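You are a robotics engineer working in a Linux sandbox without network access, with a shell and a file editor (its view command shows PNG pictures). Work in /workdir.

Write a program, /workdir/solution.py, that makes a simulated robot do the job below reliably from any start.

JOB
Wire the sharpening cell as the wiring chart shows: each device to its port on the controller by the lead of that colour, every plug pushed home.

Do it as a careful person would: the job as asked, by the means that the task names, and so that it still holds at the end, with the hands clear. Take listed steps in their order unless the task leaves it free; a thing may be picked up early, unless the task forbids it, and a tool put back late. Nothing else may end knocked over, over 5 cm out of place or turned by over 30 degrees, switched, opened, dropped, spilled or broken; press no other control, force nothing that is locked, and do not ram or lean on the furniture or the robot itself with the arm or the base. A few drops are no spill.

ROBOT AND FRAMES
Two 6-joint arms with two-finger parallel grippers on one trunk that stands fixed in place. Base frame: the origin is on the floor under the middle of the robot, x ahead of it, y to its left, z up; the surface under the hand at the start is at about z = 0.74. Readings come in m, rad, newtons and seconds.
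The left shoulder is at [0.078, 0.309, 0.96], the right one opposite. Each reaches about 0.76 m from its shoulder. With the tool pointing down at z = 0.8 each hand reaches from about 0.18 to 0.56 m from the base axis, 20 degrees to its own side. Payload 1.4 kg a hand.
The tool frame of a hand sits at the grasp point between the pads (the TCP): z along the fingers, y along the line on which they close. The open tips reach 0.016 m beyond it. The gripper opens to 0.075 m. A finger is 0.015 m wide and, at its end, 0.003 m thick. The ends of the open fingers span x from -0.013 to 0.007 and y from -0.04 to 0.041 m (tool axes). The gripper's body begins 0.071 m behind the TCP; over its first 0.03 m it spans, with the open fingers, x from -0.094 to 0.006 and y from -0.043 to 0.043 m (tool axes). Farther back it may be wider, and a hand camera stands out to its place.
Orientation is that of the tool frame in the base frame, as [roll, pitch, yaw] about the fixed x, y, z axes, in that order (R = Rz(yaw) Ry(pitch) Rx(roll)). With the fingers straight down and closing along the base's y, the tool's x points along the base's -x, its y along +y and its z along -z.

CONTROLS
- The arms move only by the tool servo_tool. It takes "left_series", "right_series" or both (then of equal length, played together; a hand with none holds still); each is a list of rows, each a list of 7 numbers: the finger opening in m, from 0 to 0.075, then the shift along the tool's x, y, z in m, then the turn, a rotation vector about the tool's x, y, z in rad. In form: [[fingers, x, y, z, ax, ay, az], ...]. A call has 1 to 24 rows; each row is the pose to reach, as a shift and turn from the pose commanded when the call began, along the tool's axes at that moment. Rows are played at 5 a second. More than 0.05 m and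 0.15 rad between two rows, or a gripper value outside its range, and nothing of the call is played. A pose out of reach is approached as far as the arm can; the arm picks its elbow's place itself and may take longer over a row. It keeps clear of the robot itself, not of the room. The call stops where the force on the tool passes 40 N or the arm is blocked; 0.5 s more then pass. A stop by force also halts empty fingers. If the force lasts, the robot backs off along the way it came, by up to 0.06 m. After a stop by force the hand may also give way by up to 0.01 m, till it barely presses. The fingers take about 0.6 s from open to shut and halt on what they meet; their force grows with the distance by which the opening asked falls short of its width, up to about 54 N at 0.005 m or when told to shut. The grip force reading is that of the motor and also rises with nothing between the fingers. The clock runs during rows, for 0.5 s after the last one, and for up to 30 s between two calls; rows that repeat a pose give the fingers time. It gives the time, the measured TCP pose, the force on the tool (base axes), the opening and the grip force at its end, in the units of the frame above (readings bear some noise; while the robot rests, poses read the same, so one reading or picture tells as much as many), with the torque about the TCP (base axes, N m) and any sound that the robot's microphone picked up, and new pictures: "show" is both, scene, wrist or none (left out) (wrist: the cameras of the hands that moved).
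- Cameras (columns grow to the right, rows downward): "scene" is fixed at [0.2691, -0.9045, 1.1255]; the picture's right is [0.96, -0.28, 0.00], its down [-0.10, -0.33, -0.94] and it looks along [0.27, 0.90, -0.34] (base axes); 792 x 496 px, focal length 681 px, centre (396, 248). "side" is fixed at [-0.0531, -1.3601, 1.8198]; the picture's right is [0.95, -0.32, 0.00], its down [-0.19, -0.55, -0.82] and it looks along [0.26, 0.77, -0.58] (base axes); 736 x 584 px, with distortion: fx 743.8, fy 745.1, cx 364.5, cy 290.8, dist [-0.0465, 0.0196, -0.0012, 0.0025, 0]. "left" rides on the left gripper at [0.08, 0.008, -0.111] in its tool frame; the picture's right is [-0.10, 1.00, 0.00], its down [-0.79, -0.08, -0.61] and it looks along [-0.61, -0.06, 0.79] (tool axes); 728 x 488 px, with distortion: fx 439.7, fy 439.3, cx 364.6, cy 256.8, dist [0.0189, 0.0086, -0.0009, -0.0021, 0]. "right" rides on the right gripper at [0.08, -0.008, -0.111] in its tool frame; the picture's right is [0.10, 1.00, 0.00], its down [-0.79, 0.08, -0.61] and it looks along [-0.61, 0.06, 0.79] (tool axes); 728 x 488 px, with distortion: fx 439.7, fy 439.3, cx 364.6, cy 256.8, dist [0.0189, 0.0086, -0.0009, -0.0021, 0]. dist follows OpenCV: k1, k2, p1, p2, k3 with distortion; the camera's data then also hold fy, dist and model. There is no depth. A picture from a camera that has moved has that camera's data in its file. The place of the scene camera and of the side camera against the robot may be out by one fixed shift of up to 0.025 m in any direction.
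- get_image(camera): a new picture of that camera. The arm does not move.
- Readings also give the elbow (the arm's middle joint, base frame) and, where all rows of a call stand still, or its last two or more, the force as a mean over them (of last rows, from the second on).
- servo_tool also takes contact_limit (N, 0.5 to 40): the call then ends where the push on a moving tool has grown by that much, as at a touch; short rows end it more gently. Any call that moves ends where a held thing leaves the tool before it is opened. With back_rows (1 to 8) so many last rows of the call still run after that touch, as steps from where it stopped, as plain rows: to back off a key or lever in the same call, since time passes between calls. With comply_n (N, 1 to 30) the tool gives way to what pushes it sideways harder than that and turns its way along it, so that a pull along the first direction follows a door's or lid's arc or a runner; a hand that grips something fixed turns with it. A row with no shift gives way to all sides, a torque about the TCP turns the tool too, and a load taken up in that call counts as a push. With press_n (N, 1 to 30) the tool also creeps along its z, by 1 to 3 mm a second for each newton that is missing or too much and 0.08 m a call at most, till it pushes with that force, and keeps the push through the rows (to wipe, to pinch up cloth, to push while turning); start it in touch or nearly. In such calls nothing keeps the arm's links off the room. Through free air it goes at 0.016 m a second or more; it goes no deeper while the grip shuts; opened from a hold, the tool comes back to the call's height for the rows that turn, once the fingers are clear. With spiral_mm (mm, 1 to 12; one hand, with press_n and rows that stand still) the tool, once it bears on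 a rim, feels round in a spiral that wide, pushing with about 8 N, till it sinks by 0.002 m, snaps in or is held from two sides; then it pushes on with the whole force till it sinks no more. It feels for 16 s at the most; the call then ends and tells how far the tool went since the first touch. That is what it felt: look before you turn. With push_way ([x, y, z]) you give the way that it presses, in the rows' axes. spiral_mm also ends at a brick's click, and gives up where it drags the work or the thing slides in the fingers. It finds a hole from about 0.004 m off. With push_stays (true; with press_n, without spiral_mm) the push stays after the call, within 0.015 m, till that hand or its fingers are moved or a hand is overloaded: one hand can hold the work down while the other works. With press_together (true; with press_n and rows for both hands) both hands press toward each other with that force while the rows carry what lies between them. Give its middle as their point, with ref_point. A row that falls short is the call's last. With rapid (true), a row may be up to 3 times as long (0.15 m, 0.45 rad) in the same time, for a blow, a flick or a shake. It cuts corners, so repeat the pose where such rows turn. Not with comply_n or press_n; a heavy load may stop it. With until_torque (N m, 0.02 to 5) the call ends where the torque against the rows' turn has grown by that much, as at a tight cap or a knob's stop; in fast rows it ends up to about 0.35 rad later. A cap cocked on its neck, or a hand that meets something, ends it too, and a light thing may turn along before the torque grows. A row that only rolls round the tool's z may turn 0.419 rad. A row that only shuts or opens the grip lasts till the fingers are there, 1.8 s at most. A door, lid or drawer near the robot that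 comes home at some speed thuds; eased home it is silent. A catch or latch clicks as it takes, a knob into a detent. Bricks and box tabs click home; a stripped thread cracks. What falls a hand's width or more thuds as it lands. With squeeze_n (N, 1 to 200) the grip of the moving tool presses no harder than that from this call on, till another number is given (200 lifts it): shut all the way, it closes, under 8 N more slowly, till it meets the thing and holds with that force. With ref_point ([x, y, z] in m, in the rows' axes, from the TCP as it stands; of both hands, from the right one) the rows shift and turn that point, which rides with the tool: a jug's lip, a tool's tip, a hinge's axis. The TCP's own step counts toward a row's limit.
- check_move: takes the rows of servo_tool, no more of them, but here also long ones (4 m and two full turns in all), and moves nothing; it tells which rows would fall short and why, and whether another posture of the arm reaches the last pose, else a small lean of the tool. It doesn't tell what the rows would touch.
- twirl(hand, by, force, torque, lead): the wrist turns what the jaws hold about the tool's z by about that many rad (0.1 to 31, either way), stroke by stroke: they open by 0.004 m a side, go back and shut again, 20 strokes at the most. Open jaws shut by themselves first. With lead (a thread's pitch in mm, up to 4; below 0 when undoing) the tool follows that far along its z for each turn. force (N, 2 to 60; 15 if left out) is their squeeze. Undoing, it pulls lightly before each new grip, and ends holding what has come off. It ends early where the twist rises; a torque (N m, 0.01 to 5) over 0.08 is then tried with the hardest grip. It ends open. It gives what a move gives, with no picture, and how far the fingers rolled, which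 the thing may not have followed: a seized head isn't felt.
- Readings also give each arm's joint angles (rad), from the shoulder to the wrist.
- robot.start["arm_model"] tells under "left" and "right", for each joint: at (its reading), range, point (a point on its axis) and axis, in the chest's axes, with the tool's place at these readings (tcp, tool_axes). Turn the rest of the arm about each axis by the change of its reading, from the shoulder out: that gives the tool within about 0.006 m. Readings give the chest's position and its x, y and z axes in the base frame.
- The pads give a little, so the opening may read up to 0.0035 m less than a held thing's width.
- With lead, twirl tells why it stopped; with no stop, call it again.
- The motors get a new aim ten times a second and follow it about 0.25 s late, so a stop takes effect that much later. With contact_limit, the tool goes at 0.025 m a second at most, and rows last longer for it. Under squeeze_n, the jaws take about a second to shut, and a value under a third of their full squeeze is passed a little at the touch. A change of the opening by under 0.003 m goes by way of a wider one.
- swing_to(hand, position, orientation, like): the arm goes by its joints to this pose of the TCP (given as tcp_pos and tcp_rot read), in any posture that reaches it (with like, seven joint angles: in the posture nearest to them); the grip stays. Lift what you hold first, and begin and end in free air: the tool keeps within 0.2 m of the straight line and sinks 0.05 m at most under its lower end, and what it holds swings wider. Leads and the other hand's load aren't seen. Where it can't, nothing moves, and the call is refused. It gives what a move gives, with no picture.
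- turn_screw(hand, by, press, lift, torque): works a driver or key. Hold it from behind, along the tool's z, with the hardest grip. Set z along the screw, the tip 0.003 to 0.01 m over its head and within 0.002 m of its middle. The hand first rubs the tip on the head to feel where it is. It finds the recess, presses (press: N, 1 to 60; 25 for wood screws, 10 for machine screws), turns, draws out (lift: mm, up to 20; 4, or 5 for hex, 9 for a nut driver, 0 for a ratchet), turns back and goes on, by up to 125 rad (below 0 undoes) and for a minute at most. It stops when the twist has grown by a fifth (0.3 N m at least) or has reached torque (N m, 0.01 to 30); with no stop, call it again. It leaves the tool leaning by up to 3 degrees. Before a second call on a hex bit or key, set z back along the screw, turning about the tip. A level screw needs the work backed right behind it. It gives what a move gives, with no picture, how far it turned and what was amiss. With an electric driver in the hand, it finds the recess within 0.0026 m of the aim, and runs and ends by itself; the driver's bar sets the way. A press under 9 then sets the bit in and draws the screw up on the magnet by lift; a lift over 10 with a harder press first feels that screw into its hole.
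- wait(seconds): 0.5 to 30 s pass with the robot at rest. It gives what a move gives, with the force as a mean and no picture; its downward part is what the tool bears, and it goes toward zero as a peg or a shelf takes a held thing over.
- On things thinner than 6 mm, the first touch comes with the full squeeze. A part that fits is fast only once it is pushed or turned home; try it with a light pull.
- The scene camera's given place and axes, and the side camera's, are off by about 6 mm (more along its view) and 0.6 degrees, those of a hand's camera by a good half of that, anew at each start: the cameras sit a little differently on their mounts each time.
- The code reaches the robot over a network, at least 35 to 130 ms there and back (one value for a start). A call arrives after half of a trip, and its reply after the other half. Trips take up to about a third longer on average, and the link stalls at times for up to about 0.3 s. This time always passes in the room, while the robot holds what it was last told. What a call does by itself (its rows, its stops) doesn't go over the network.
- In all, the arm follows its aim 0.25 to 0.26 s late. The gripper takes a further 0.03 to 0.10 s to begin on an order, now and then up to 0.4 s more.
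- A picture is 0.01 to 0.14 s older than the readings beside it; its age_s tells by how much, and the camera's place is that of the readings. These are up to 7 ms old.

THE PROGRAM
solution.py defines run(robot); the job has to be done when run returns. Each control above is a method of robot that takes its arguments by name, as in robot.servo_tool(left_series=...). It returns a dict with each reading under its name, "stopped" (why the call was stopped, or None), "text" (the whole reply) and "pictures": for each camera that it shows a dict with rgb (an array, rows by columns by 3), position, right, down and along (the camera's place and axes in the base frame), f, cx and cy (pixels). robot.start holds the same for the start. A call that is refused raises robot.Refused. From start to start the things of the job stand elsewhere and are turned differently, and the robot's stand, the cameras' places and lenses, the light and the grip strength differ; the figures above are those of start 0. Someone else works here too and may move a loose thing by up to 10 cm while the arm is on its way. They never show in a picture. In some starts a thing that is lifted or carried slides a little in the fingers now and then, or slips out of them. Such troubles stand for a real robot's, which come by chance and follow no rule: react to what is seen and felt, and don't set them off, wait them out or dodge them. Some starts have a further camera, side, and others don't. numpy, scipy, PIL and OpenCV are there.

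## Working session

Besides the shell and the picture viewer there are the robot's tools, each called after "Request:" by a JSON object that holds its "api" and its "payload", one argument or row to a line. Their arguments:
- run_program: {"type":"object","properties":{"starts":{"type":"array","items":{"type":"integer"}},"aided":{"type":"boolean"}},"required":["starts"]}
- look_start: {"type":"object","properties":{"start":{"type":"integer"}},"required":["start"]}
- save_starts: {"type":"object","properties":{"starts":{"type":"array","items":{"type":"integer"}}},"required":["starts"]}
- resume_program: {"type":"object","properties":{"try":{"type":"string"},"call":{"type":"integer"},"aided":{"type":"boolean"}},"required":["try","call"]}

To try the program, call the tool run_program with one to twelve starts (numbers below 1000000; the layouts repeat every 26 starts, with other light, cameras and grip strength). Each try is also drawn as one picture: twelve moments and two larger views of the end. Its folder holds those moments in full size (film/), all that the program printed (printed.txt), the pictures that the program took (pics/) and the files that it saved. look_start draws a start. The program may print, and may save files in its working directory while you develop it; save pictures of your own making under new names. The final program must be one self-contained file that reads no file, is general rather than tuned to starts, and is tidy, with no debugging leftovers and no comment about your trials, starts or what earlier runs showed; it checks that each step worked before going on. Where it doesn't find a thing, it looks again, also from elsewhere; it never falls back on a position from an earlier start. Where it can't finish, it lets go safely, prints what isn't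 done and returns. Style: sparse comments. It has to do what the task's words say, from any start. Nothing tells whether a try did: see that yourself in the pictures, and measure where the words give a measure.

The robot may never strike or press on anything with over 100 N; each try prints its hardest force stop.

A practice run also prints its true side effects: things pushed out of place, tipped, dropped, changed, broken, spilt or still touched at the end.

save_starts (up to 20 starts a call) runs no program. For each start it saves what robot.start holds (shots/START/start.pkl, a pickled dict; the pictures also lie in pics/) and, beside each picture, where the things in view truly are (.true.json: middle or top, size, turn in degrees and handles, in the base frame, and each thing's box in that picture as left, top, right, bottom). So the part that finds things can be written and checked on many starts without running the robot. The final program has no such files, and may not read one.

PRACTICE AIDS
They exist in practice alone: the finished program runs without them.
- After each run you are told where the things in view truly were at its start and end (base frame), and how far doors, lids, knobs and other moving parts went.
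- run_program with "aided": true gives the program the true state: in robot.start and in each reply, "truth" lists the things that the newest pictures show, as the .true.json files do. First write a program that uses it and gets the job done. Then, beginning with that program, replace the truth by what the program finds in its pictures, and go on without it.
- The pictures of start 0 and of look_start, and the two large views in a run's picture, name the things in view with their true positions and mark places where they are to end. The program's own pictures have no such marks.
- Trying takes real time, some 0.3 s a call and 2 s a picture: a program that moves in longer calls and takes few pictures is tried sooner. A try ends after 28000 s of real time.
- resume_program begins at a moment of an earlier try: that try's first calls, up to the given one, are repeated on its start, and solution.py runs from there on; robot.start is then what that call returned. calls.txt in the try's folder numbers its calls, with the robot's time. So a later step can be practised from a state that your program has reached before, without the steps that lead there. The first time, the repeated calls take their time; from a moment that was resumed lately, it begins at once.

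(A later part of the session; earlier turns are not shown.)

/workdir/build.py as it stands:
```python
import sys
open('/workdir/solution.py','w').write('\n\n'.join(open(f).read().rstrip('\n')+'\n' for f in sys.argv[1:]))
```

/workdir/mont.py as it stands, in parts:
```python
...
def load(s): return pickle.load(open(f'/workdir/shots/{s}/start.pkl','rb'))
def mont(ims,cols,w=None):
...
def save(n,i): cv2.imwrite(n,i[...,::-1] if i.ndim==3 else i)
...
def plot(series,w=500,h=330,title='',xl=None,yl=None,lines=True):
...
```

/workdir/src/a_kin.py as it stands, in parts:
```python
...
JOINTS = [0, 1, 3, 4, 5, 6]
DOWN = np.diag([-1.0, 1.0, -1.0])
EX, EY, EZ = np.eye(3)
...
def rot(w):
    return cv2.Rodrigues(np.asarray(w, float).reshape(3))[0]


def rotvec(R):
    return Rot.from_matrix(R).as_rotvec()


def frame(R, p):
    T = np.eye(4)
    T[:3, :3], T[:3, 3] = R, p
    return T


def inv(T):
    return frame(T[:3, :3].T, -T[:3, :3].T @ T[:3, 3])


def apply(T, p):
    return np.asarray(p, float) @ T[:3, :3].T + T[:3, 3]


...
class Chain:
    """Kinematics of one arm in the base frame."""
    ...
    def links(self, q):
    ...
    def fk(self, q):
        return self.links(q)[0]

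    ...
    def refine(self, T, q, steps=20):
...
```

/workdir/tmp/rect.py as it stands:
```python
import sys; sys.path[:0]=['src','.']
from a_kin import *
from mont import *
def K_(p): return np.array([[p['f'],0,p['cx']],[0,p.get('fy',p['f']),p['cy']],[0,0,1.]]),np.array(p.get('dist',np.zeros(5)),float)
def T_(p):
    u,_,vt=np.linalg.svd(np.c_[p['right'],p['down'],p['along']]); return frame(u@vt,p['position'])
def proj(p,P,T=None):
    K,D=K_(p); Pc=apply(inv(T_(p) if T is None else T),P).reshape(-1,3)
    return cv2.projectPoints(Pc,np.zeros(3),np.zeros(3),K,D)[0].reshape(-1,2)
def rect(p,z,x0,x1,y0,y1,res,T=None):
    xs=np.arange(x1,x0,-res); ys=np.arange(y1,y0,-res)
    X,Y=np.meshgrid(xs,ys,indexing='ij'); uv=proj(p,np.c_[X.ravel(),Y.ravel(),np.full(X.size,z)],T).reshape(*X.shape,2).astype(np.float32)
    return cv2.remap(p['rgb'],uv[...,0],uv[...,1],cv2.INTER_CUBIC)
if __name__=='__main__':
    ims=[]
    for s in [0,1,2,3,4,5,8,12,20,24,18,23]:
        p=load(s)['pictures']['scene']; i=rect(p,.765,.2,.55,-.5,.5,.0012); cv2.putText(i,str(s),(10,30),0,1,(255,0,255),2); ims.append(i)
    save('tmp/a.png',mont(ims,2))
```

View /workdir/tmp/a.png

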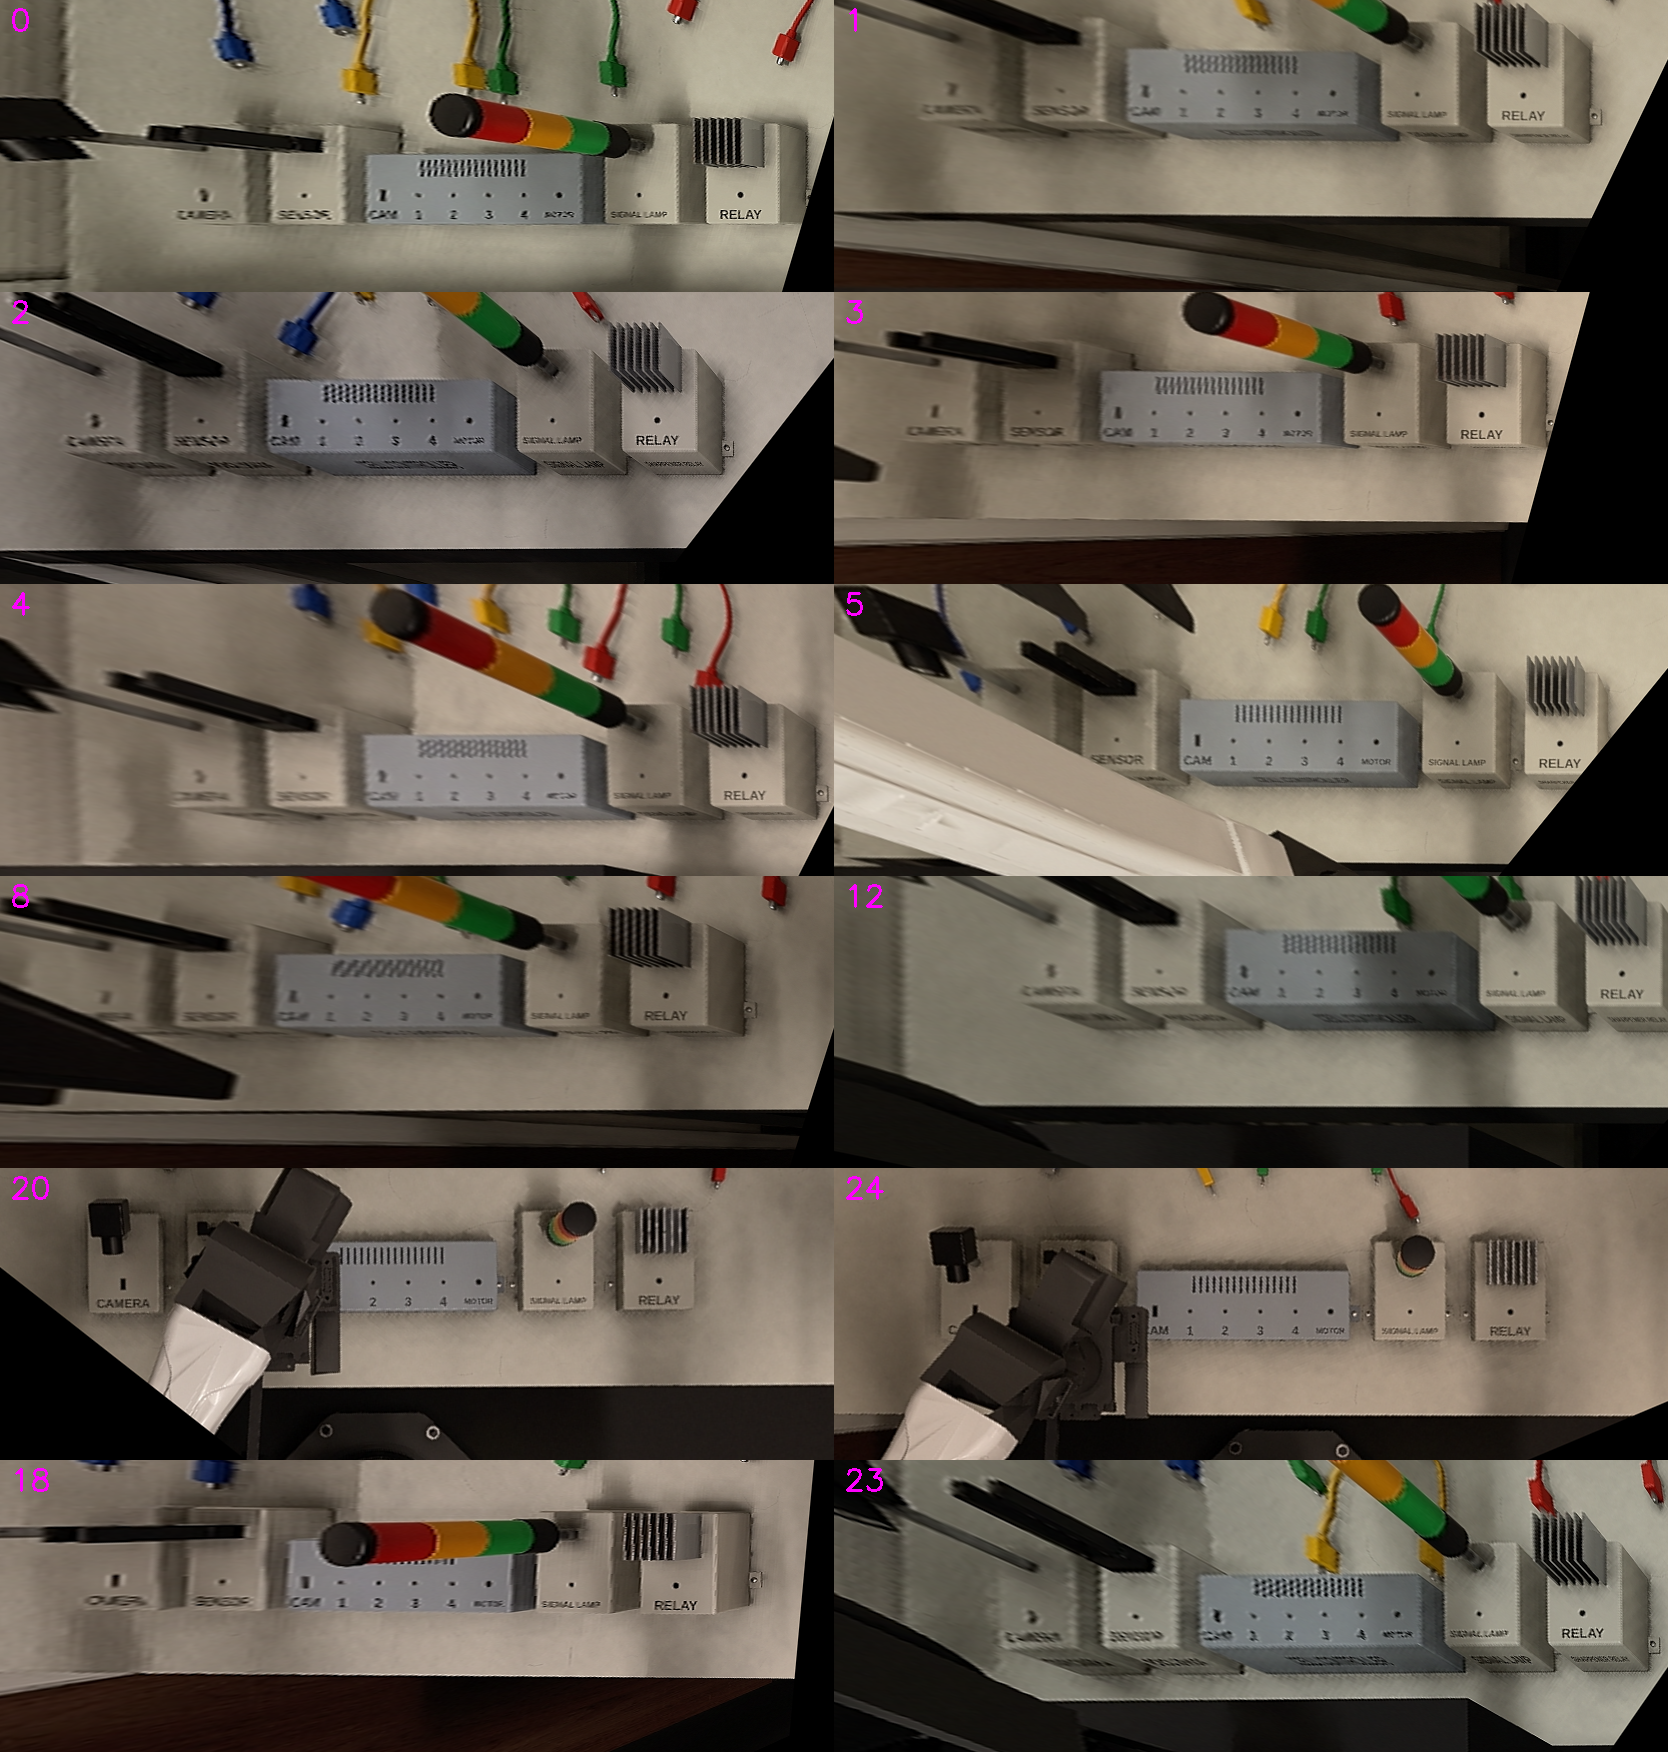

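```bash
cd /workdir; cat > src/x_survey.py <<'E'
import pickle
def ori(yaw=0,lean=0,side=0):
    return rot(EZ*np.radians(yaw))@rot(EX*np.radians(side))@rot(-EY*np.radians(lean))@DOWN
def run(robot):
    log=[robot.start]
    rng=np.random.default_rng(1)
    ch={h:Chain(robot.start['arm_model'][h],np.array([0,0,.96])) for h in ('left','right')}
    S={h:{'cmd':ch[h].fk(ch[h].q0),'q':ch[h].q0.copy()} for h in ch}
    def go(h,T,show='none',g=0.0):
        D=inv(S[h]['cmd'])@T; d=D[:3,3]; w=rotvec(D[:3,:3])
        n=int(max(1,np.ceil(np.linalg.norm(d)/.03),np.ceil(np.linalg.norm(w)/.13)))
        rows=[[g,*(d*k/n),*(w*k/n)] for k in range(1,n+1)]
        rows+=[rows[-1]]*2
        r=robot.servo_tool(**{h+'_series':rows},show=show)
        S[h]['cmd']=T
        for k in range(1,n+1): S[h]['q']=ch[h].refine(T,S[h]['q'])
        r['cmd']=T; r['qc']=S[h]['q'].copy(); r['hand']=h
        if r['stopped']: print(r['stopped'])
        log.append(r)
    for h,s in (('left',1),('right',-1)): go(h,frame(ori(),[.3,s*.42,1.0]))
    for h,s in (('left',1),('right',-1)):
        n=0
        while n<24:
            y=s*(0.3-0.36*(1-abs(n-12)/12))
            T=frame(ori(rng.uniform(-50,50)-s*20*(abs(y)<.1),rng.uniform(-5,40),rng.uniform(-30,30)),[rng.uniform(.26,.40),y,rng.uniform(.945,1.0)])
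            q=ch[h].refine(T,S[h]['q'],40)
            if np.abs(ch[h].fk(q)-T).max()>1e-4 or (q<ch[h].lo+.1).any() or (q>ch[h].hi-.1).any(): continue
            C=T@frame(np.eye(3),[.08,0,-.111]); a=T[:3,:3]@np.array([-.61,0,.79]); hit=C[:3,3]+a*(.77-C[2,3])/a[2]
            if not .36<hit[0]<.62: continue
            go(h,T,'wrist'); n+=1
        go(h,frame(ori(),[.3,s*.42,1.0]))
    pickle.dump(log,open('log.pkl','wb'))
E
python3 build.py src/a_kin.py src/x_survey.py
```

```text
(no output)
```

Request:
{"api": "run_program", "payload": {
  "starts": [0,1,2]
}}

```text
start 0: the program ran to its end; ended at 120 s after 52 calls; force stops 0; side effects: none; picture: runs/005_start0/film.png
truly, at the start (base frame, m): blue lead middle [0.611, 0.245, 0.742]; blue plug middle [0.493, 0.282, 0.745], turned -73.0 degrees; blue plug middle [0.534, 0.148, 0.745], turned -73.0 degrees; yellow lead middle [0.556, 0.051, 0.743]; yellow plug middle [0.448, 0.116, 0.746], turned -87.0 degrees; yellow plug middle [0.455, -0.023, 0.746], turned -87.0 degrees; green lead middle [0.557, -0.129, 0.743]; green plug middle [0.448, -0.066, 0.746], turned -86.0 degrees; green plug middle [0.457, -0.206, 0.746], turned -86.0 degrees; red lead middle [0.613, -0.397, 0.743]; red plug middle [0.544, -0.294, 0.746], turned -112.0 degrees; red plug middle [0.492, -0.424, 0.746], turned -112.0 degrees; door lever middle [0.039, 0.572, 1.021], turned to -0.0 degrees (shut 0.0, open 40.0)
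truly, at the end (base frame, m): blue lead middle [0.611, 0.245, 0.742]; blue plug middle [0.493, 0.282, 0.745], turned -73.0 degrees; blue plug middle [0.534, 0.148, 0.745], turned -73.0 degrees; yellow lead middle [0.556, 0.051, 0.743]; yellow plug middle [0.448, 0.116, 0.746], turned -87.0 degrees; yellow plug middle [0.455, -0.023, 0.746], turned -87.0 degrees; green lead middle [0.557, -0.129, 0.743]; green plug middle [0.448, -0.066, 0.746], turned -86.0 degrees; green plug middle [0.457, -0.206, 0.746], turned -86.0 degrees; red lead middle [0.613, -0.397, 0.743]; red plug middle [0.544, -0.294, 0.746], turned -112.0 degrees; red plug middle [0.492, -0.424, 0.746], turned -112.0 degrees; door lever middle [0.039, 0.572, 1.021], turned to -0.0 degrees (shut 0.0, open 40.0)
truly, parts that move: door lever turns from 0 (shut) to 40 (open) degrees: -0 at the start, -0 to -0 on the way, -0 at the end

start 1: the program ran to its end; ended at 120 s after 52 calls; force stops 0; side effects: none; picture: runs/005_start1/film.png
truly, at the start (base frame, m): blue lead middle [0.682, 0.117, 0.743]; blue plug middle [0.593, 0.228, 0.745], turned -115.0 degrees; blue plug middle [0.588, 0.09, 0.746], turned -126.0 degrees; yellow lead middle [0.647, -0.003, 0.744]; yellow plug middle [0.525, 0.009, 0.746], turned -66.0 degrees; yellow plug middle [0.58, -0.111, 0.746], turned -60.0 degrees; green lead middle [0.71, -0.16, 0.744]; green plug middle [0.66, -0.027, 0.746], turned -124.0 degrees; green plug middle [0.599, -0.166, 0.746], turned -117.0 degrees; red lead middle [0.664, -0.338, 0.743]; red plug middle [0.557, -0.276, 0.746], turned -86.0 degrees; red plug middle [0.567, -0.416, 0.746], turned -86.0 degrees
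truly, at the end (base frame, m): blue lead middle [0.682, 0.117, 0.743]; blue plug middle [0.593, 0.228, 0.745], turned -115.0 degrees; blue plug middle [0.588, 0.09, 0.746], turned -126.0 degrees; yellow lead middle [0.647, -0.003, 0.744]; yellow plug middle [0.525, 0.009, 0.746], turned -66.0 degrees; yellow plug middle [0.58, -0.111, 0.746], turned -60.0 degrees; green lead middle [0.71, -0.16, 0.744]; green plug middle [0.66, -0.027, 0.746], turned -124.0 degrees; green plug middle [0.599, -0.166, 0.746], turned -117.0 degrees; red lead middle [0.664, -0.338, 0.743]; red plug middle [0.557, -0.276, 0.746], turned -86.0 degrees; red plug middle [0.567, -0.416, 0.746], turned -86.0 degrees; door lever middle [0.139, 0.622, 1.021], turned to -0.0 degrees (shut 0.0, open 40.0)
truly, parts that move: door lever turns from 0 (shut) to 40 (open) degrees: -0 at the start, -0 to -0 on the way, -0 at the end

start 2: the program ran to its end; ended at 118 s after 52 calls; force stops 0; side effects: none; picture: runs/005_start2/film.png
truly, at the start (base frame, m): blue lead middle [0.663, 0.201, 0.742]; blue plug middle [0.601, 0.308, 0.745], turned -116.0 degrees; blue plug middle [0.541, 0.182, 0.745], turned -116.0 degrees; yellow lead middle [0.703, 0.089, 0.745]; yellow plug middle [0.606, 0.106, 0.746], turned -78.0 degrees; yellow plug middle [0.634, -0.031, 0.746], turned -78.0 degrees; green lead middle [0.706, -0.071, 0.743]; green plug middle [0.604, 0.018, 0.746], turned -80.0 degrees; green plug middle [0.629, -0.12, 0.746], turned -80.0 degrees; red lead middle [0.711, -0.227, 0.743]; red plug middle [0.581, -0.181, 0.746], turned -60.0 degrees; red plug middle [0.651, -0.302, 0.746], turned -60.0 degrees
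truly, at the end (base frame, m): blue lead middle [0.663, 0.201, 0.742]; blue plug middle [0.601, 0.308, 0.745], turned -116.0 degrees; blue plug middle [0.541, 0.182, 0.745], turned -116.0 degrees; yellow lead middle [0.703, 0.089, 0.745]; yellow plug middle [0.606, 0.106, 0.746], turned -78.0 degrees; yellow plug middle [0.634, -0.031, 0.746], turned -78.0 degrees; green lead middle [0.706, -0.071, 0.743]; green plug middle [0.604, 0.018, 0.746], turned -80.0 degrees; green plug middle [0.629, -0.12, 0.746], turned -80.0 degrees; red lead middle [0.711, -0.227, 0.743]; red plug middle [0.581, -0.181, 0.746], turned -60.0 degrees; red plug middle [0.651, -0.302, 0.746], turned -60.0 degrees; door lever middle [0.139, 0.672, 1.021], turned to -0.0 degrees (shut 0.0, open 40.0)
truly, parts that move: door lever turns from 0 (shut) to 40 (open) degrees: -0 at the start, -0 to -0 on the way, -0 at the end
```

```bash
cd /workdir; ls runs; cat runs/005*/printed.txt; python3 - <<'E'
from mont import *
log=pickle.load(open('runs/005_start0/log.pkl','rb'))
save('tmp/a.png',mont([r['pictures'][r['hand']]['rgb'] for r in log[1:] if r.get('pictures')][::2],5,1800))
E
```

```text
003_start0
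004_start0
005_start0
005_start1
005_start2
```

View /workdir/tmp/a.png

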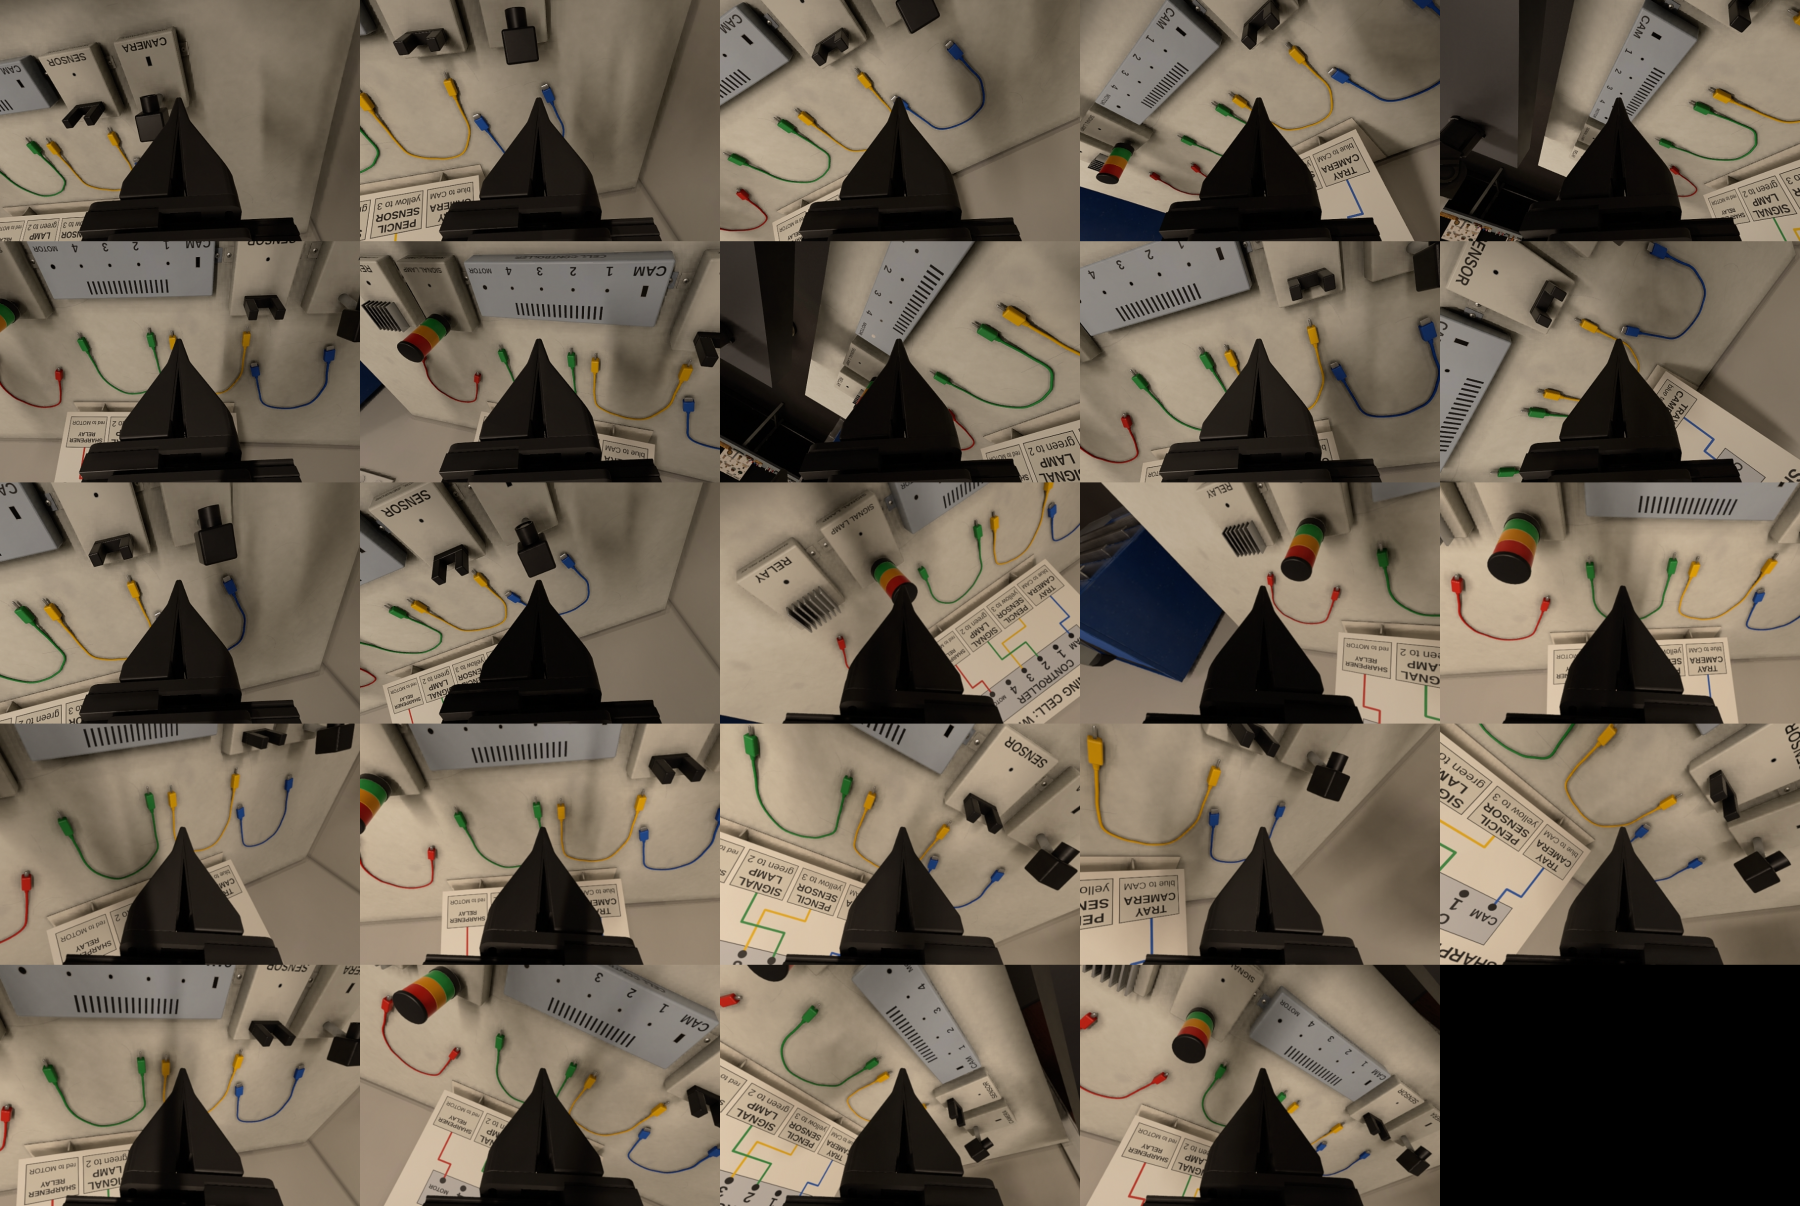

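```bash
cd /workdir; cat > tmp/ba.py <<'E'
import sys; sys.path[:0]=['src','.','tmp']
from rect import *
import json
from scipy.optimize import least_squares
np.set_printoptions(precision=4,suppress=True,linewidth=160)
def truth(s):
    T={}
    for c in ['scene','right','left','side']:
        for t in json.load(open(f'shots/{s}/pics/000_{c}.true.json'))['things']:
            if 'plug' in t['name']: T[(t['name'].split()[0],tuple(t['centre']))]=t
    return T
def colours(rgb):
    f=cv2.GaussianBlur(rgb,(0,0),.7).astype(np.float32)+3
    l=f.sum(2); sel=f[l>np.percentile(l,60)]
    w=np.median(sel/sel.sum(1,keepdims=True),0)*3
    hsv=cv2.cvtColor(f/w/255,cv2.COLOR_RGB2HSV); H,S,V=cv2.split(hsv)
    ok=(S>.45)&(V>.09)
    return {'red':ok&((H<18)|(H>335)),'yellow':ok&(H>28)&(H<65),'green':ok&(H>95)&(H<170),'blue':ok&(H>195)&(H<250)}
def darkblobs(rgb):
    g=cv2.GaussianBlur(rgb.astype(np.float32).mean(2),(0,0),.6)
    bg=cv2.morphologyEx(g,cv2.MORPH_CLOSE,cv2.getStructuringElement(cv2.MORPH_ELLIPSE,(21,21)))
    d=1-g/(bg+1); m=(d>.42)&(bg>45)
    n,lab,st,c=cv2.connectedComponentsWithStats(m.astype(np.uint8))
    return np.array([[*c[i],st[i,4]] for i in range(1,n) if 5<=st[i,4]<900]).reshape(-1,3)
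def back(p,uv,z,T):
    K,D=K_(p); r=np.c_[cv2.undistortPoints(np.array(uv,float).reshape(-1,1,2),K,D).reshape(-1,2),np.ones(len(uv))]@T[:3,:3].T
    return T[:3,3]+r*((z-T[2,3])/r[:,2])[:,None]
def pert(T,x): return frame(rot(x[:3])@T[:3,:3],T[:3,3]+x[3:6])
if __name__=='__main__':
  V=[]
  for s in [0,1,2]:
    log=pickle.load(open(f'runs/005_start{s}/log.pkl','rb')); tr=truth(s)
    for r in log[1:]:
        if not r.get('pictures'): continue
        p=r['pictures'][r['hand']]; T=T_(p); M=colours(p['rgb']); obs=[]
        for (c,ce),t in tr.items():
            a=np.radians(t['yaw']+90); P=np.array(ce); pc=apply(inv(T),P)
            if pc[2]<.05: continue
            k=int(.007*440/pc[2])|1; u=proj(p,P)[0]
            m=cv2.morphologyEx(M[c].astype(np.uint8),cv2.MORPH_OPEN,cv2.getStructuringElement(cv2.MORPH_ELLIPSE,(k,k)))
            n,lab,st,cc=cv2.connectedComponentsWithStats(m)
            A=(440/pc[2])**2*.013*.028
            for i in range(1,n):
                x,y,w,h,ar=st[i]
                ring=cv2.dilate((lab==i).astype(np.uint8),np.ones((7,7)))>0
                if np.linalg.norm(cc[i]-u)<45 and .6*A<ar<2.2*A and x>0 and y>0 and x+w<728 and y+h<488 and (p['rgb'][ring].max(1)<28).sum()<8: obs.append((P,np.array([np.cos(a),np.sin(a),0]),c,cc[i]))
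        x=np.zeros(6)
        if len(obs)>=3:
            P=np.array([o[0] for o in obs]);U=np.array([o[3] for o in obs])
            x=least_squares(lambda x:np.r_[(proj(p,P,pert(T,x))-U).ravel(),x[:3]/.03,x[3:]/.006],x,loss='soft_l1').x
        V.append(dict(s=s,r=r,p=p,T=T,x=x,obs=obs,blobs=darkblobs(p['rgb'])))
        if s==0: print(r['hand'],len(obs),np.degrees(x[:3]).round(1),(x[3:]*1000).round(1))
  pickle.dump(V,open('tmp/V.pkl','wb'))
  ims=[rect(v['p'],.77,.26,.44,-.42,.36,.001,pert(v['T'],v['x'])) for v in V if v['s']==0 and len(v['obs'])>=5][:16]
  save('tmp/a.png',mont(ims,2))
E
python3 tmp/ba.py
```

```text
left 3 [ 0.8  1.5 -1.6] [-1.5  0.1 -1.1]
left 1 [0. 0. 0.] [0. 0. 0.]
left 2 [0. 0. 0.] [0. 0. 0.]
left 1 [0. 0. 0.] [0. 0. 0.]
left 5 [ 2.7  0.8 -1.3] [-4.9 -1.   5.8]
left 2 [0. 0. 0.] [0. 0. 0.]
left 5 [ 3.1 -0.1 -0.8] [-5.5  1.3  2.1]
left 0 [0. 0. 0.] [0. 0. 0.]
left 1 [0. 0. 0.] [0. 0. 0.]
left 4 [ 3.4  0.8 -1.5] [-2.6  4.9 -4. ]
left 4 [ 3.4  0.3 -1. ] [ 0.7  2.  -0.1]
left 6 [ 3.5 -0.6 -1.1] [ 0.8  5.2 -2.2]
left 6 [ 3.7 -0.2 -1.4] [ 1.6  5.8 -5.4]
left 2 [0. 0. 0.] [0. 0. 0.]
left 0 [0. 0. 0.] [0. 0. 0.]
left 0 [0. 0. 0.] [0. 0. 0.]
left 4 [ 2.8 -0.4 -1.5] [-2.8  1.1 -2.6]
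left 0 [0. 0. 0.] [0. 0. 0.]
left 4 [ 3.1 -0.2 -1.3] [-4.9  1.3  1.9]
left 2 [0. 0. 0.] [0. 0. 0.]
left 0 [0. 0. 0.] [0. 0. 0.]
left 1 [0. 0. 0.] [0. 0. 0.]
left 4 [ 2.9  0.9 -1.1] [-7.6 -0.8  0.6]
left 0 [0. 0. 0.] [0. 0. 0.]
right 5 [-0.1 -0.  -0.3] [-4.5 -1.5  0.5]
right 2 [0. 0. 0.] [0. 0. 0.]
right 2 [0. 0. 0.] [0. 0. 0.]
right 7 [ 0.3 -0.3 -0.4] [-5.  -2.   0.4]
right 7 [ 0.1 -0.2 -0.2] [-5.4 -2.2  0.6]
right 7 [ 0.3 -0.5 -1. ] [-6.6 -1.3 -0.8]
right 7 [-0.1 -0.1 -0.3] [-5.8 -1.4 -0.6]
right 6 [ 0.1 -0.1 -1.1] [-7.4 -0.9  0.8]
right 6 [ 0.2 -0.3 -0.6] [-6.2 -0.7 -0.5]
right 4 [ 0.2  0.4 -1.1] [-4.8 -1.7  1.8]
right 6 [ 0.1 -0.2 -1.1] [-6.1  0.7  0.5]
right 6 [ 0.3 -0.1 -0.6] [-5.2 -0.1 -0.9]
right 4 [ 0.   0.1 -0.9] [-7.2 -1.2 -1.7]
right 5 [ 0.2  0.3 -0.7] [-5.1 -0.8  0.4]
right 4 [ 0.4  0.2 -0.9] [-7.  -0.2 -0.8]
right 4 [ 0.1 -0.  -1. ] [-7.  -1.4  0.6]
right 7 [ 0.  -0.3 -0.4] [-6.4 -1.5 -1.1]
right 7 [ 0.1 -0.3 -0.5] [-7.3 -1.1 -1.6]
right 7 [ 0.5 -0.3 -0.6] [-5.3 -1.4  0.1]
right 2 [0. 0. 0.] [0. 0. 0.]
right 3 [ 0.2  0.3 -0.6] [-2.8 -4.4  3.1]
right 5 [-0.   0.2  0. ] [-3.8 -2.3  1.8]
right 5 [ 0.2 -0.6 -0.8] [-5.6 -2.9 -1.3]
right 4 [0.2 0.1 0. ] [-1.2 -3.4  1.8]
```

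View /workdir/tmp/a.png

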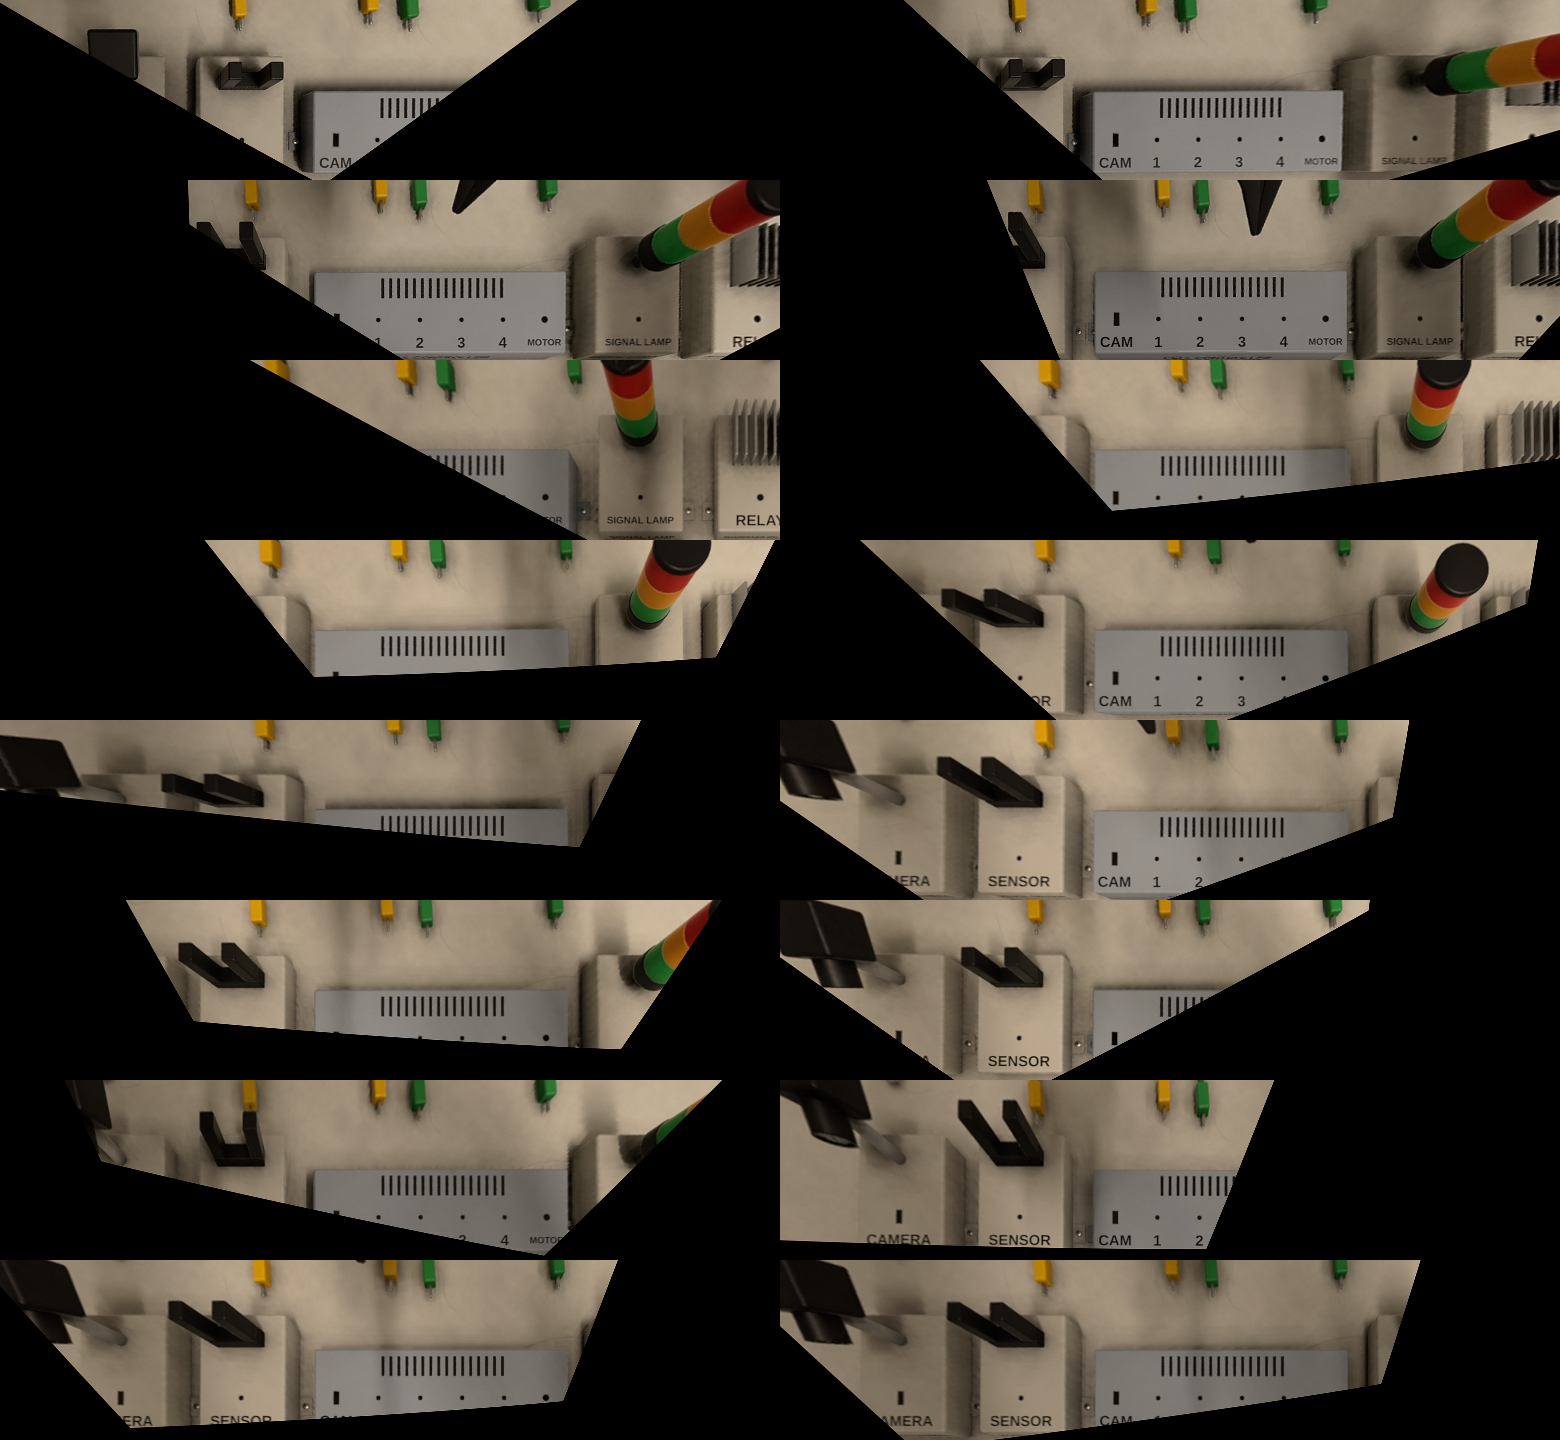

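```bash
cd /workdir; cat > tmp/ba2.py <<'E'
from ba import *
V=pickle.load(open('tmp/V.pkl','rb'))
holes=[(0,y) for y in (.32,.2,.105,.063,.021,-.021,-.063,-.105,-.2,-.32)]
vents=[(.031,(k-7.5)*.008) for k in range(16)]
M=np.array([(x,y,.77) for x,y in holes+vents])
from scipy.spatial import cKDTree
# row offset per start from plug-registered views
off={}
for s in [0,1,2]:
    B=np.vstack([back(v['p'],v['blobs'][:,:2],.77,pert(v['T'],v['x'])) for v in V if v['s']==s and len(v['obs'])>=4 and len(v['blobs'])])
    best=(0,)
    tr=cKDTree(B[:,:2])
    for x in np.arange(.28,.46,.001):
        for y in np.arange(-.12,.12,.001):
            n=sum(len(a) for a in tr.query_ball_point(M[:10,:2]+[x,y],.002))
            if n>best[0]: best=(n,x,y)
    off[s]=np.array([best[1],best[2],0]); print(s,best)
def fit(s,h,mode,VV=None,verbose=True):
    d=load(s); ch=Chain(d['arm_model'][h],np.array([0,0,.96]))
    W=[v for v in V if v['s']==s and v['r']['hand']==h]
    for v in W:
        v['q']=np.array(v['r'][h+'_joint angles'])[JOINTS]
        v['q']=ch.refine(frame(Rot.from_euler('xyz',v['r'][h+'_tcp_rot']).as_matrix(),v['r'][h+'_tcp_pos']),v['q'])
        v['mount']=inv(ch.fk(v['q']))@v['T']
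        T,P,A=ch.links(v['q']); com=[(P[1]+P[2])/2,(P[2]+P[3])/2,apply(T,[-.044,0,-.15])]
        v['tau']=np.array([sum(m*np.cross(c-P[j],-9.8*EZ)@A[j] for m,c,k in zip((1.3,1.,1.2),com,(1,2,5)) if k>=j) for j in range(6)])
        v['dir']=np.tanh((v['r']['qc']-v['q'])/.005)
    def cam(v,x):
        return ch.fk(v['q']+x[:6]+x[12:18]*v['tau']+x[18:24]*v['dir'])@v['mount']@frame(rot(x[6:9]),x[9:12])
    sig=np.r_[[.03]*6,[.005]*3,[.003]*3,[.005 if 'f' in mode else 1e-7]*6,[.005 if 'b' in mode else 1e-7]*6,.002,.002,.002]
    x=np.zeros(27)
    for it,gate in enumerate([0,6,3,2.5]):
        for v in W:
            v['m']=[]
            if gate and len(v['blobs']):
                T=cam(v,x); P=M+off[s]+[x[24],x[25],0]; u=proj(v['p'],P,T); dd,ii=cKDTree(v['blobs'][:,:2]).query(u)
                v['m']=[(k,v['blobs'][ii[k],:2]) for k in range(len(M)) if dd[k]<gate and (it>1 or k<10) and apply(inv(T),P[k])[2]>.05]
        def res(x,split=False):
            a=[];b=[]
            for v in W:
                T=cam(v,x)
                if v['obs']: a.append((proj(v['p'],np.array([o[0]+x[26]*o[1] for o in v['obs']]),T)-np.array([o[3] for o in v['obs']])).ravel()*.4)
                if v['m']: b.append((proj(v['p'],M[[m[0] for m in v['m']]]+off[s]+[x[24],x[25],0],T)-np.array([m[1] for m in v['m']])).ravel())
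            if split: return np.concatenate(a),np.concatenate(b)
            return np.concatenate(a+b+[x/sig*np.r_[np.ones(26),.2]])
        x=least_squares(res,x,loss='soft_l1',x_scale=sig).x
    a,b=res(x,True)
    print(s,h,mode,'plug px',np.std(a/.4).round(2),'blob px',np.std(b).round(2),len(b)//2,'\n  dq',np.degrees(x[:6]).round(2),'mount',np.degrees(x[6:9]).round(2),(x[9:12]*1e3).round(1),'flex',(x[12:18]*1e3).round(1),'bl',(x[18:24]*1e3).round(1),'row',(off[s][:2]+x[24:26]).round(4),x[26].round(4))
    return W,x,cam
if __name__=='__main__':
  for s in [0,1,2]:
    for h in ['left','right']:
        for mode in ['','fb']: fit(s,h,mode)
E
cd /workdir; time PYTHONPATH=tmp python3 tmp/ba2.py
```

```text
Traceback (most recent call last):
  File "/workdir/tmp/ba2.py", line 1, in <module>
    from ba import *
  File "/workdir/tmp/ba.py", line 2, in <module>
    from rect import *
  File "/workdir/tmp/rect.py", line 2, in <module>
    from a_kin import *
  File "/workdir/src/a_kin.py", line 2, in <module>
    import cv2
ModuleNotFoundError: No module named 'cv2'

real	0m0.304s
user	0m0.365s
sys	0m0.028s
```

```bash
cd /workdir; echo $PYTHONPATH; time python3 tmp/ba2.py
```

```text
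0 (95, np.float64(0.30200000000000005), np.float64(-0.07999999999999996))
1 (83, np.float64(0.40100000000000013), np.float64(-0.03299999999999992))
2 (121, np.float64(0.40200000000000014), np.float64(0.02000000000000013))
0 left  plug px 2.64 blob px 0.55 75 
  dq [-0.11  1.81  0.61  0.43  1.01 -1.67] mount [-0.14  0.29  0.49] [ -2.7   6.6 -10.8] flex [ 0. -0.  0.  0.  0.  0.] bl [-0. -0.  0. -0. -0. -0.] row [ 0.3004 -0.0792] -0.0059
0 left fb plug px 2.49 blob px 0.62 205 
  dq [ 0.03  3.41 -2.49  1.94  1.04 -1.77] mount [-0.43  0.06  0.13] [-1.   4.7 -9.1] flex [-0.  -1.5  5.8 -0.2  6.7 -0. ] bl [-5.  -1.4 -1.1 -2.2 -1.6 -1.4] row [ 0.2973 -0.0804] -0.0075
0 right  plug px 1.54 blob px 0.98 249 
  dq [ 0.23  0.7   0.07 -0.4   0.08  1.01] mount [-0.07 -0.1  -0.01] [-0.5  0.9 -6.4] flex [ 0.  0.  0.  0. -0. -0.] bl [-0. -0. -0. -0.  0. -0.] row [ 0.3033 -0.0803] 0.0
0 right fb plug px 1.15 blob px 0.82 267 
  dq [ 0.01 -0.59 -0.98 -0.83  0.02  0.62] mount [ 0.05 -0.27 -0.16] [ 1.1 -0.1 -4.6] flex [-0.   1.7  6.6 -1.   7.  -0. ] bl [-3.5 -1.3 -0.6 -0.5 -1.5 -1.7] row [ 0.3048 -0.0806] 0.0018
1 left  plug px 9.09 blob px 0.83 98 
  dq [ 1.47 -1.54  1.25 -4.05  1.33 -1.79] mount [-0.38  0.25  1.19] [-6.6 -5.2 -2.5] flex [ 0.  0. -0. -0.  0. -0.] bl [-0. -0.  0. -0.  0.  0.] row [ 0.4033 -0.0314] 0.0046
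1 left fb plug px 8.94 blob px 0.47 45 
  dq [ 1.35 -2.12  3.48 -5.71  1.32 -2.34] mount [-0.21  0.23  0.71] [-6.4  1.9 -3.6] flex [ 0.   1.1 -1.8 -1.5  1.8 -0. ] bl [-1.1 -0.3  0.4  1.6  0.3 -3.4] row [ 0.4043 -0.0316] 0.0054
1 right  plug px 2.85 blob px 1.05 367 
  dq [ 0.95  0.06  0.59  2.18  1.77 -2.09] mount [-0.33 -0.22 -0.43] [ 2.1  0.5 -9.3] flex [0. 0. 0. 0. 0. 0.] bl [-0. -0.  0. -0.  0. -0.] row [ 0.3954 -0.0311] -0.0037
1 right fb plug px 2.08 blob px 0.86 434 
  dq [ 0.61 -0.4  -2.62  2.56  1.75 -2.46] mount [-0.08 -0.21 -0.39] [ 2.   0.4 -5.5] flex [ 0.   1.3 10.6  4.5 25.3 -0. ] bl [-3.5 -1.8 -0.3 -0.7 -0.9 -1.4] row [ 0.3983 -0.0323] -0.0016
2 left  plug px 2.23 blob px 1.02 341 
  dq [ 0.06  0.42  0.36 -0.33 -0.4  -0.31] mount [ 0.15 -0.35 -0.31] [1.  4.3 1.1] flex [0. 0. 0. 0. 0. 0.] bl [-0. -0.  0. -0. -0.  0.] row [0.4009 0.018 ] -0.0019
2 left fb plug px 1.71 blob px 0.79 424 
  dq [-0.11 -0.57 -1.08 -0.04 -0.52 -0.6 ] mount [-0.03 -0.31 -0.19] [1.1 1.3 4.1] flex [-0.   1.6  5.5  5.  38.6 -0. ] bl [-3.6 -0.7 -1.  -1.9 -1.3 -1.8] row [0.402  0.0189] -0.0008
2 right  plug px 2.6 blob px 1.04 356 
  dq [-0.08  0.65 -0.22  1.9  -1.09  2.07] mount [-0.68  0.03  0.14] [-4.4  3.4 -4. ] flex [ 0.  0.  0.  0. -0. -0.] bl [-0. -0.  0. -0.  0. -0.] row [0.3955 0.0203] -0.0066
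2 right fb plug px 1.76 blob px 0.86 385 
  dq [-0.58 -0.89 -2.05  1.16 -1.22  1.5 ] mount [-0.37 -0.29 -0.07] [-1.4  3.8 -0.3] flex [ 0.   2.1 10.6  3.1 -3.4 -0. ] bl [-2.2 -1.9 -0.4 -0.4 -0.7 -2.6] row [0.3985 0.0197] -0.0037
real	4m39.646s
user	4m52.875s
sys	0m0.412s
```

```bash
cd /workdir
cat > tmp/an2.py <<'E'
import sys; sys.path[:0]=['src','.','tmp']
from rect import *
np.set_printoptions(precision=4,suppress=True,linewidth=160)
S=[[] for j in range(6)]
for s in [0,1,2]:
    log=pickle.load(open(f'runs/005_start{s}/log.pkl','rb'))
    for h in ['left','right']:
        L=[r for r in log[1:] if r['hand']==h]
        qc=np.array([r['qc'] for r in L]); q=np.array([np.array(r[h+'_joint angles'])[JOINTS] for r in L])
        d=np.diff(qc,axis=0); e=(qc-q)[1:]
        for j in range(6): S[j].append((np.clip(d[:,j],-.4,.4),e[:,j]))
        print(s,h,'pos',np.array([e[d[:,j]>.05,j].mean() for j in range(6)]),'neg',np.array([e[d[:,j]<-.05,j].mean() for j in range(6)]),'sd',np.array([e[d[:,j]>.05,j].std() for j in range(6)]))
ims=[plot(S[j],title=f'j{j}',lines=False,w=400,h=260) for j in range(6)]
crops=[]
for s in [0,1,4,8]:
  for h in ['left','right']:
    i=load(s)['pictures'][h]['rgb']
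    crops.append(cv2.resize(np.hstack([i[165:240,220:295],i[165:240,445:520]]),(300,150),interpolation=cv2.INTER_CUBIC))
save('tmp/a.png',np.vstack([mont(ims,3),mont(crops,4)]))
E
python3 tmp/an2.py
```

```text
0 left pos [0.0057 0.015  0.0118 0.0103 0.0103 0.0087] neg [-0.0058 -0.0195 -0.0128 -0.009  -0.0111 -0.0092] sd [0.0016 0.0028 0.0066 0.0039 0.002  0.0024]
0 right pos [0.0069 0.0159 0.0133 0.0091 0.0132 0.0133] neg [-0.0025 -0.0157 -0.016  -0.0089 -0.0116 -0.0084] sd [0.0017 0.0051 0.0053 0.0055 0.0028 0.0026]
1 left pos [0.0043 0.0195 0.0141 0.0116 0.0103 0.0145] neg [-0.004  -0.0192 -0.0193 -0.0094 -0.0091 -0.0123] sd [0.0047 0.0046 0.0039 0.0053 0.0032 0.0045]
1 right pos [0.006  0.017  0.0136 0.0122 0.0146 0.0091] neg [-0.002  -0.0159 -0.0172 -0.0081 -0.0139 -0.0074] sd [0.0023 0.0035 0.005  0.0041 0.0025 0.003 ]
2 left pos [0.0047 0.0171 0.0121 0.0118 0.0115 0.0141] neg [-0.0048 -0.0182 -0.018  -0.0077 -0.0121 -0.0144] sd [0.0026 0.0061 0.0052 0.0048 0.0032 0.0021]
2 right pos [0.0067 0.0158 0.0103 0.009  0.0127 0.0136] neg [-0.0058 -0.0161 -0.0182 -0.0067 -0.013  -0.0119] sd [0.0044 0.0053 0.0044 0.0058 0.0015 0.0037]
```

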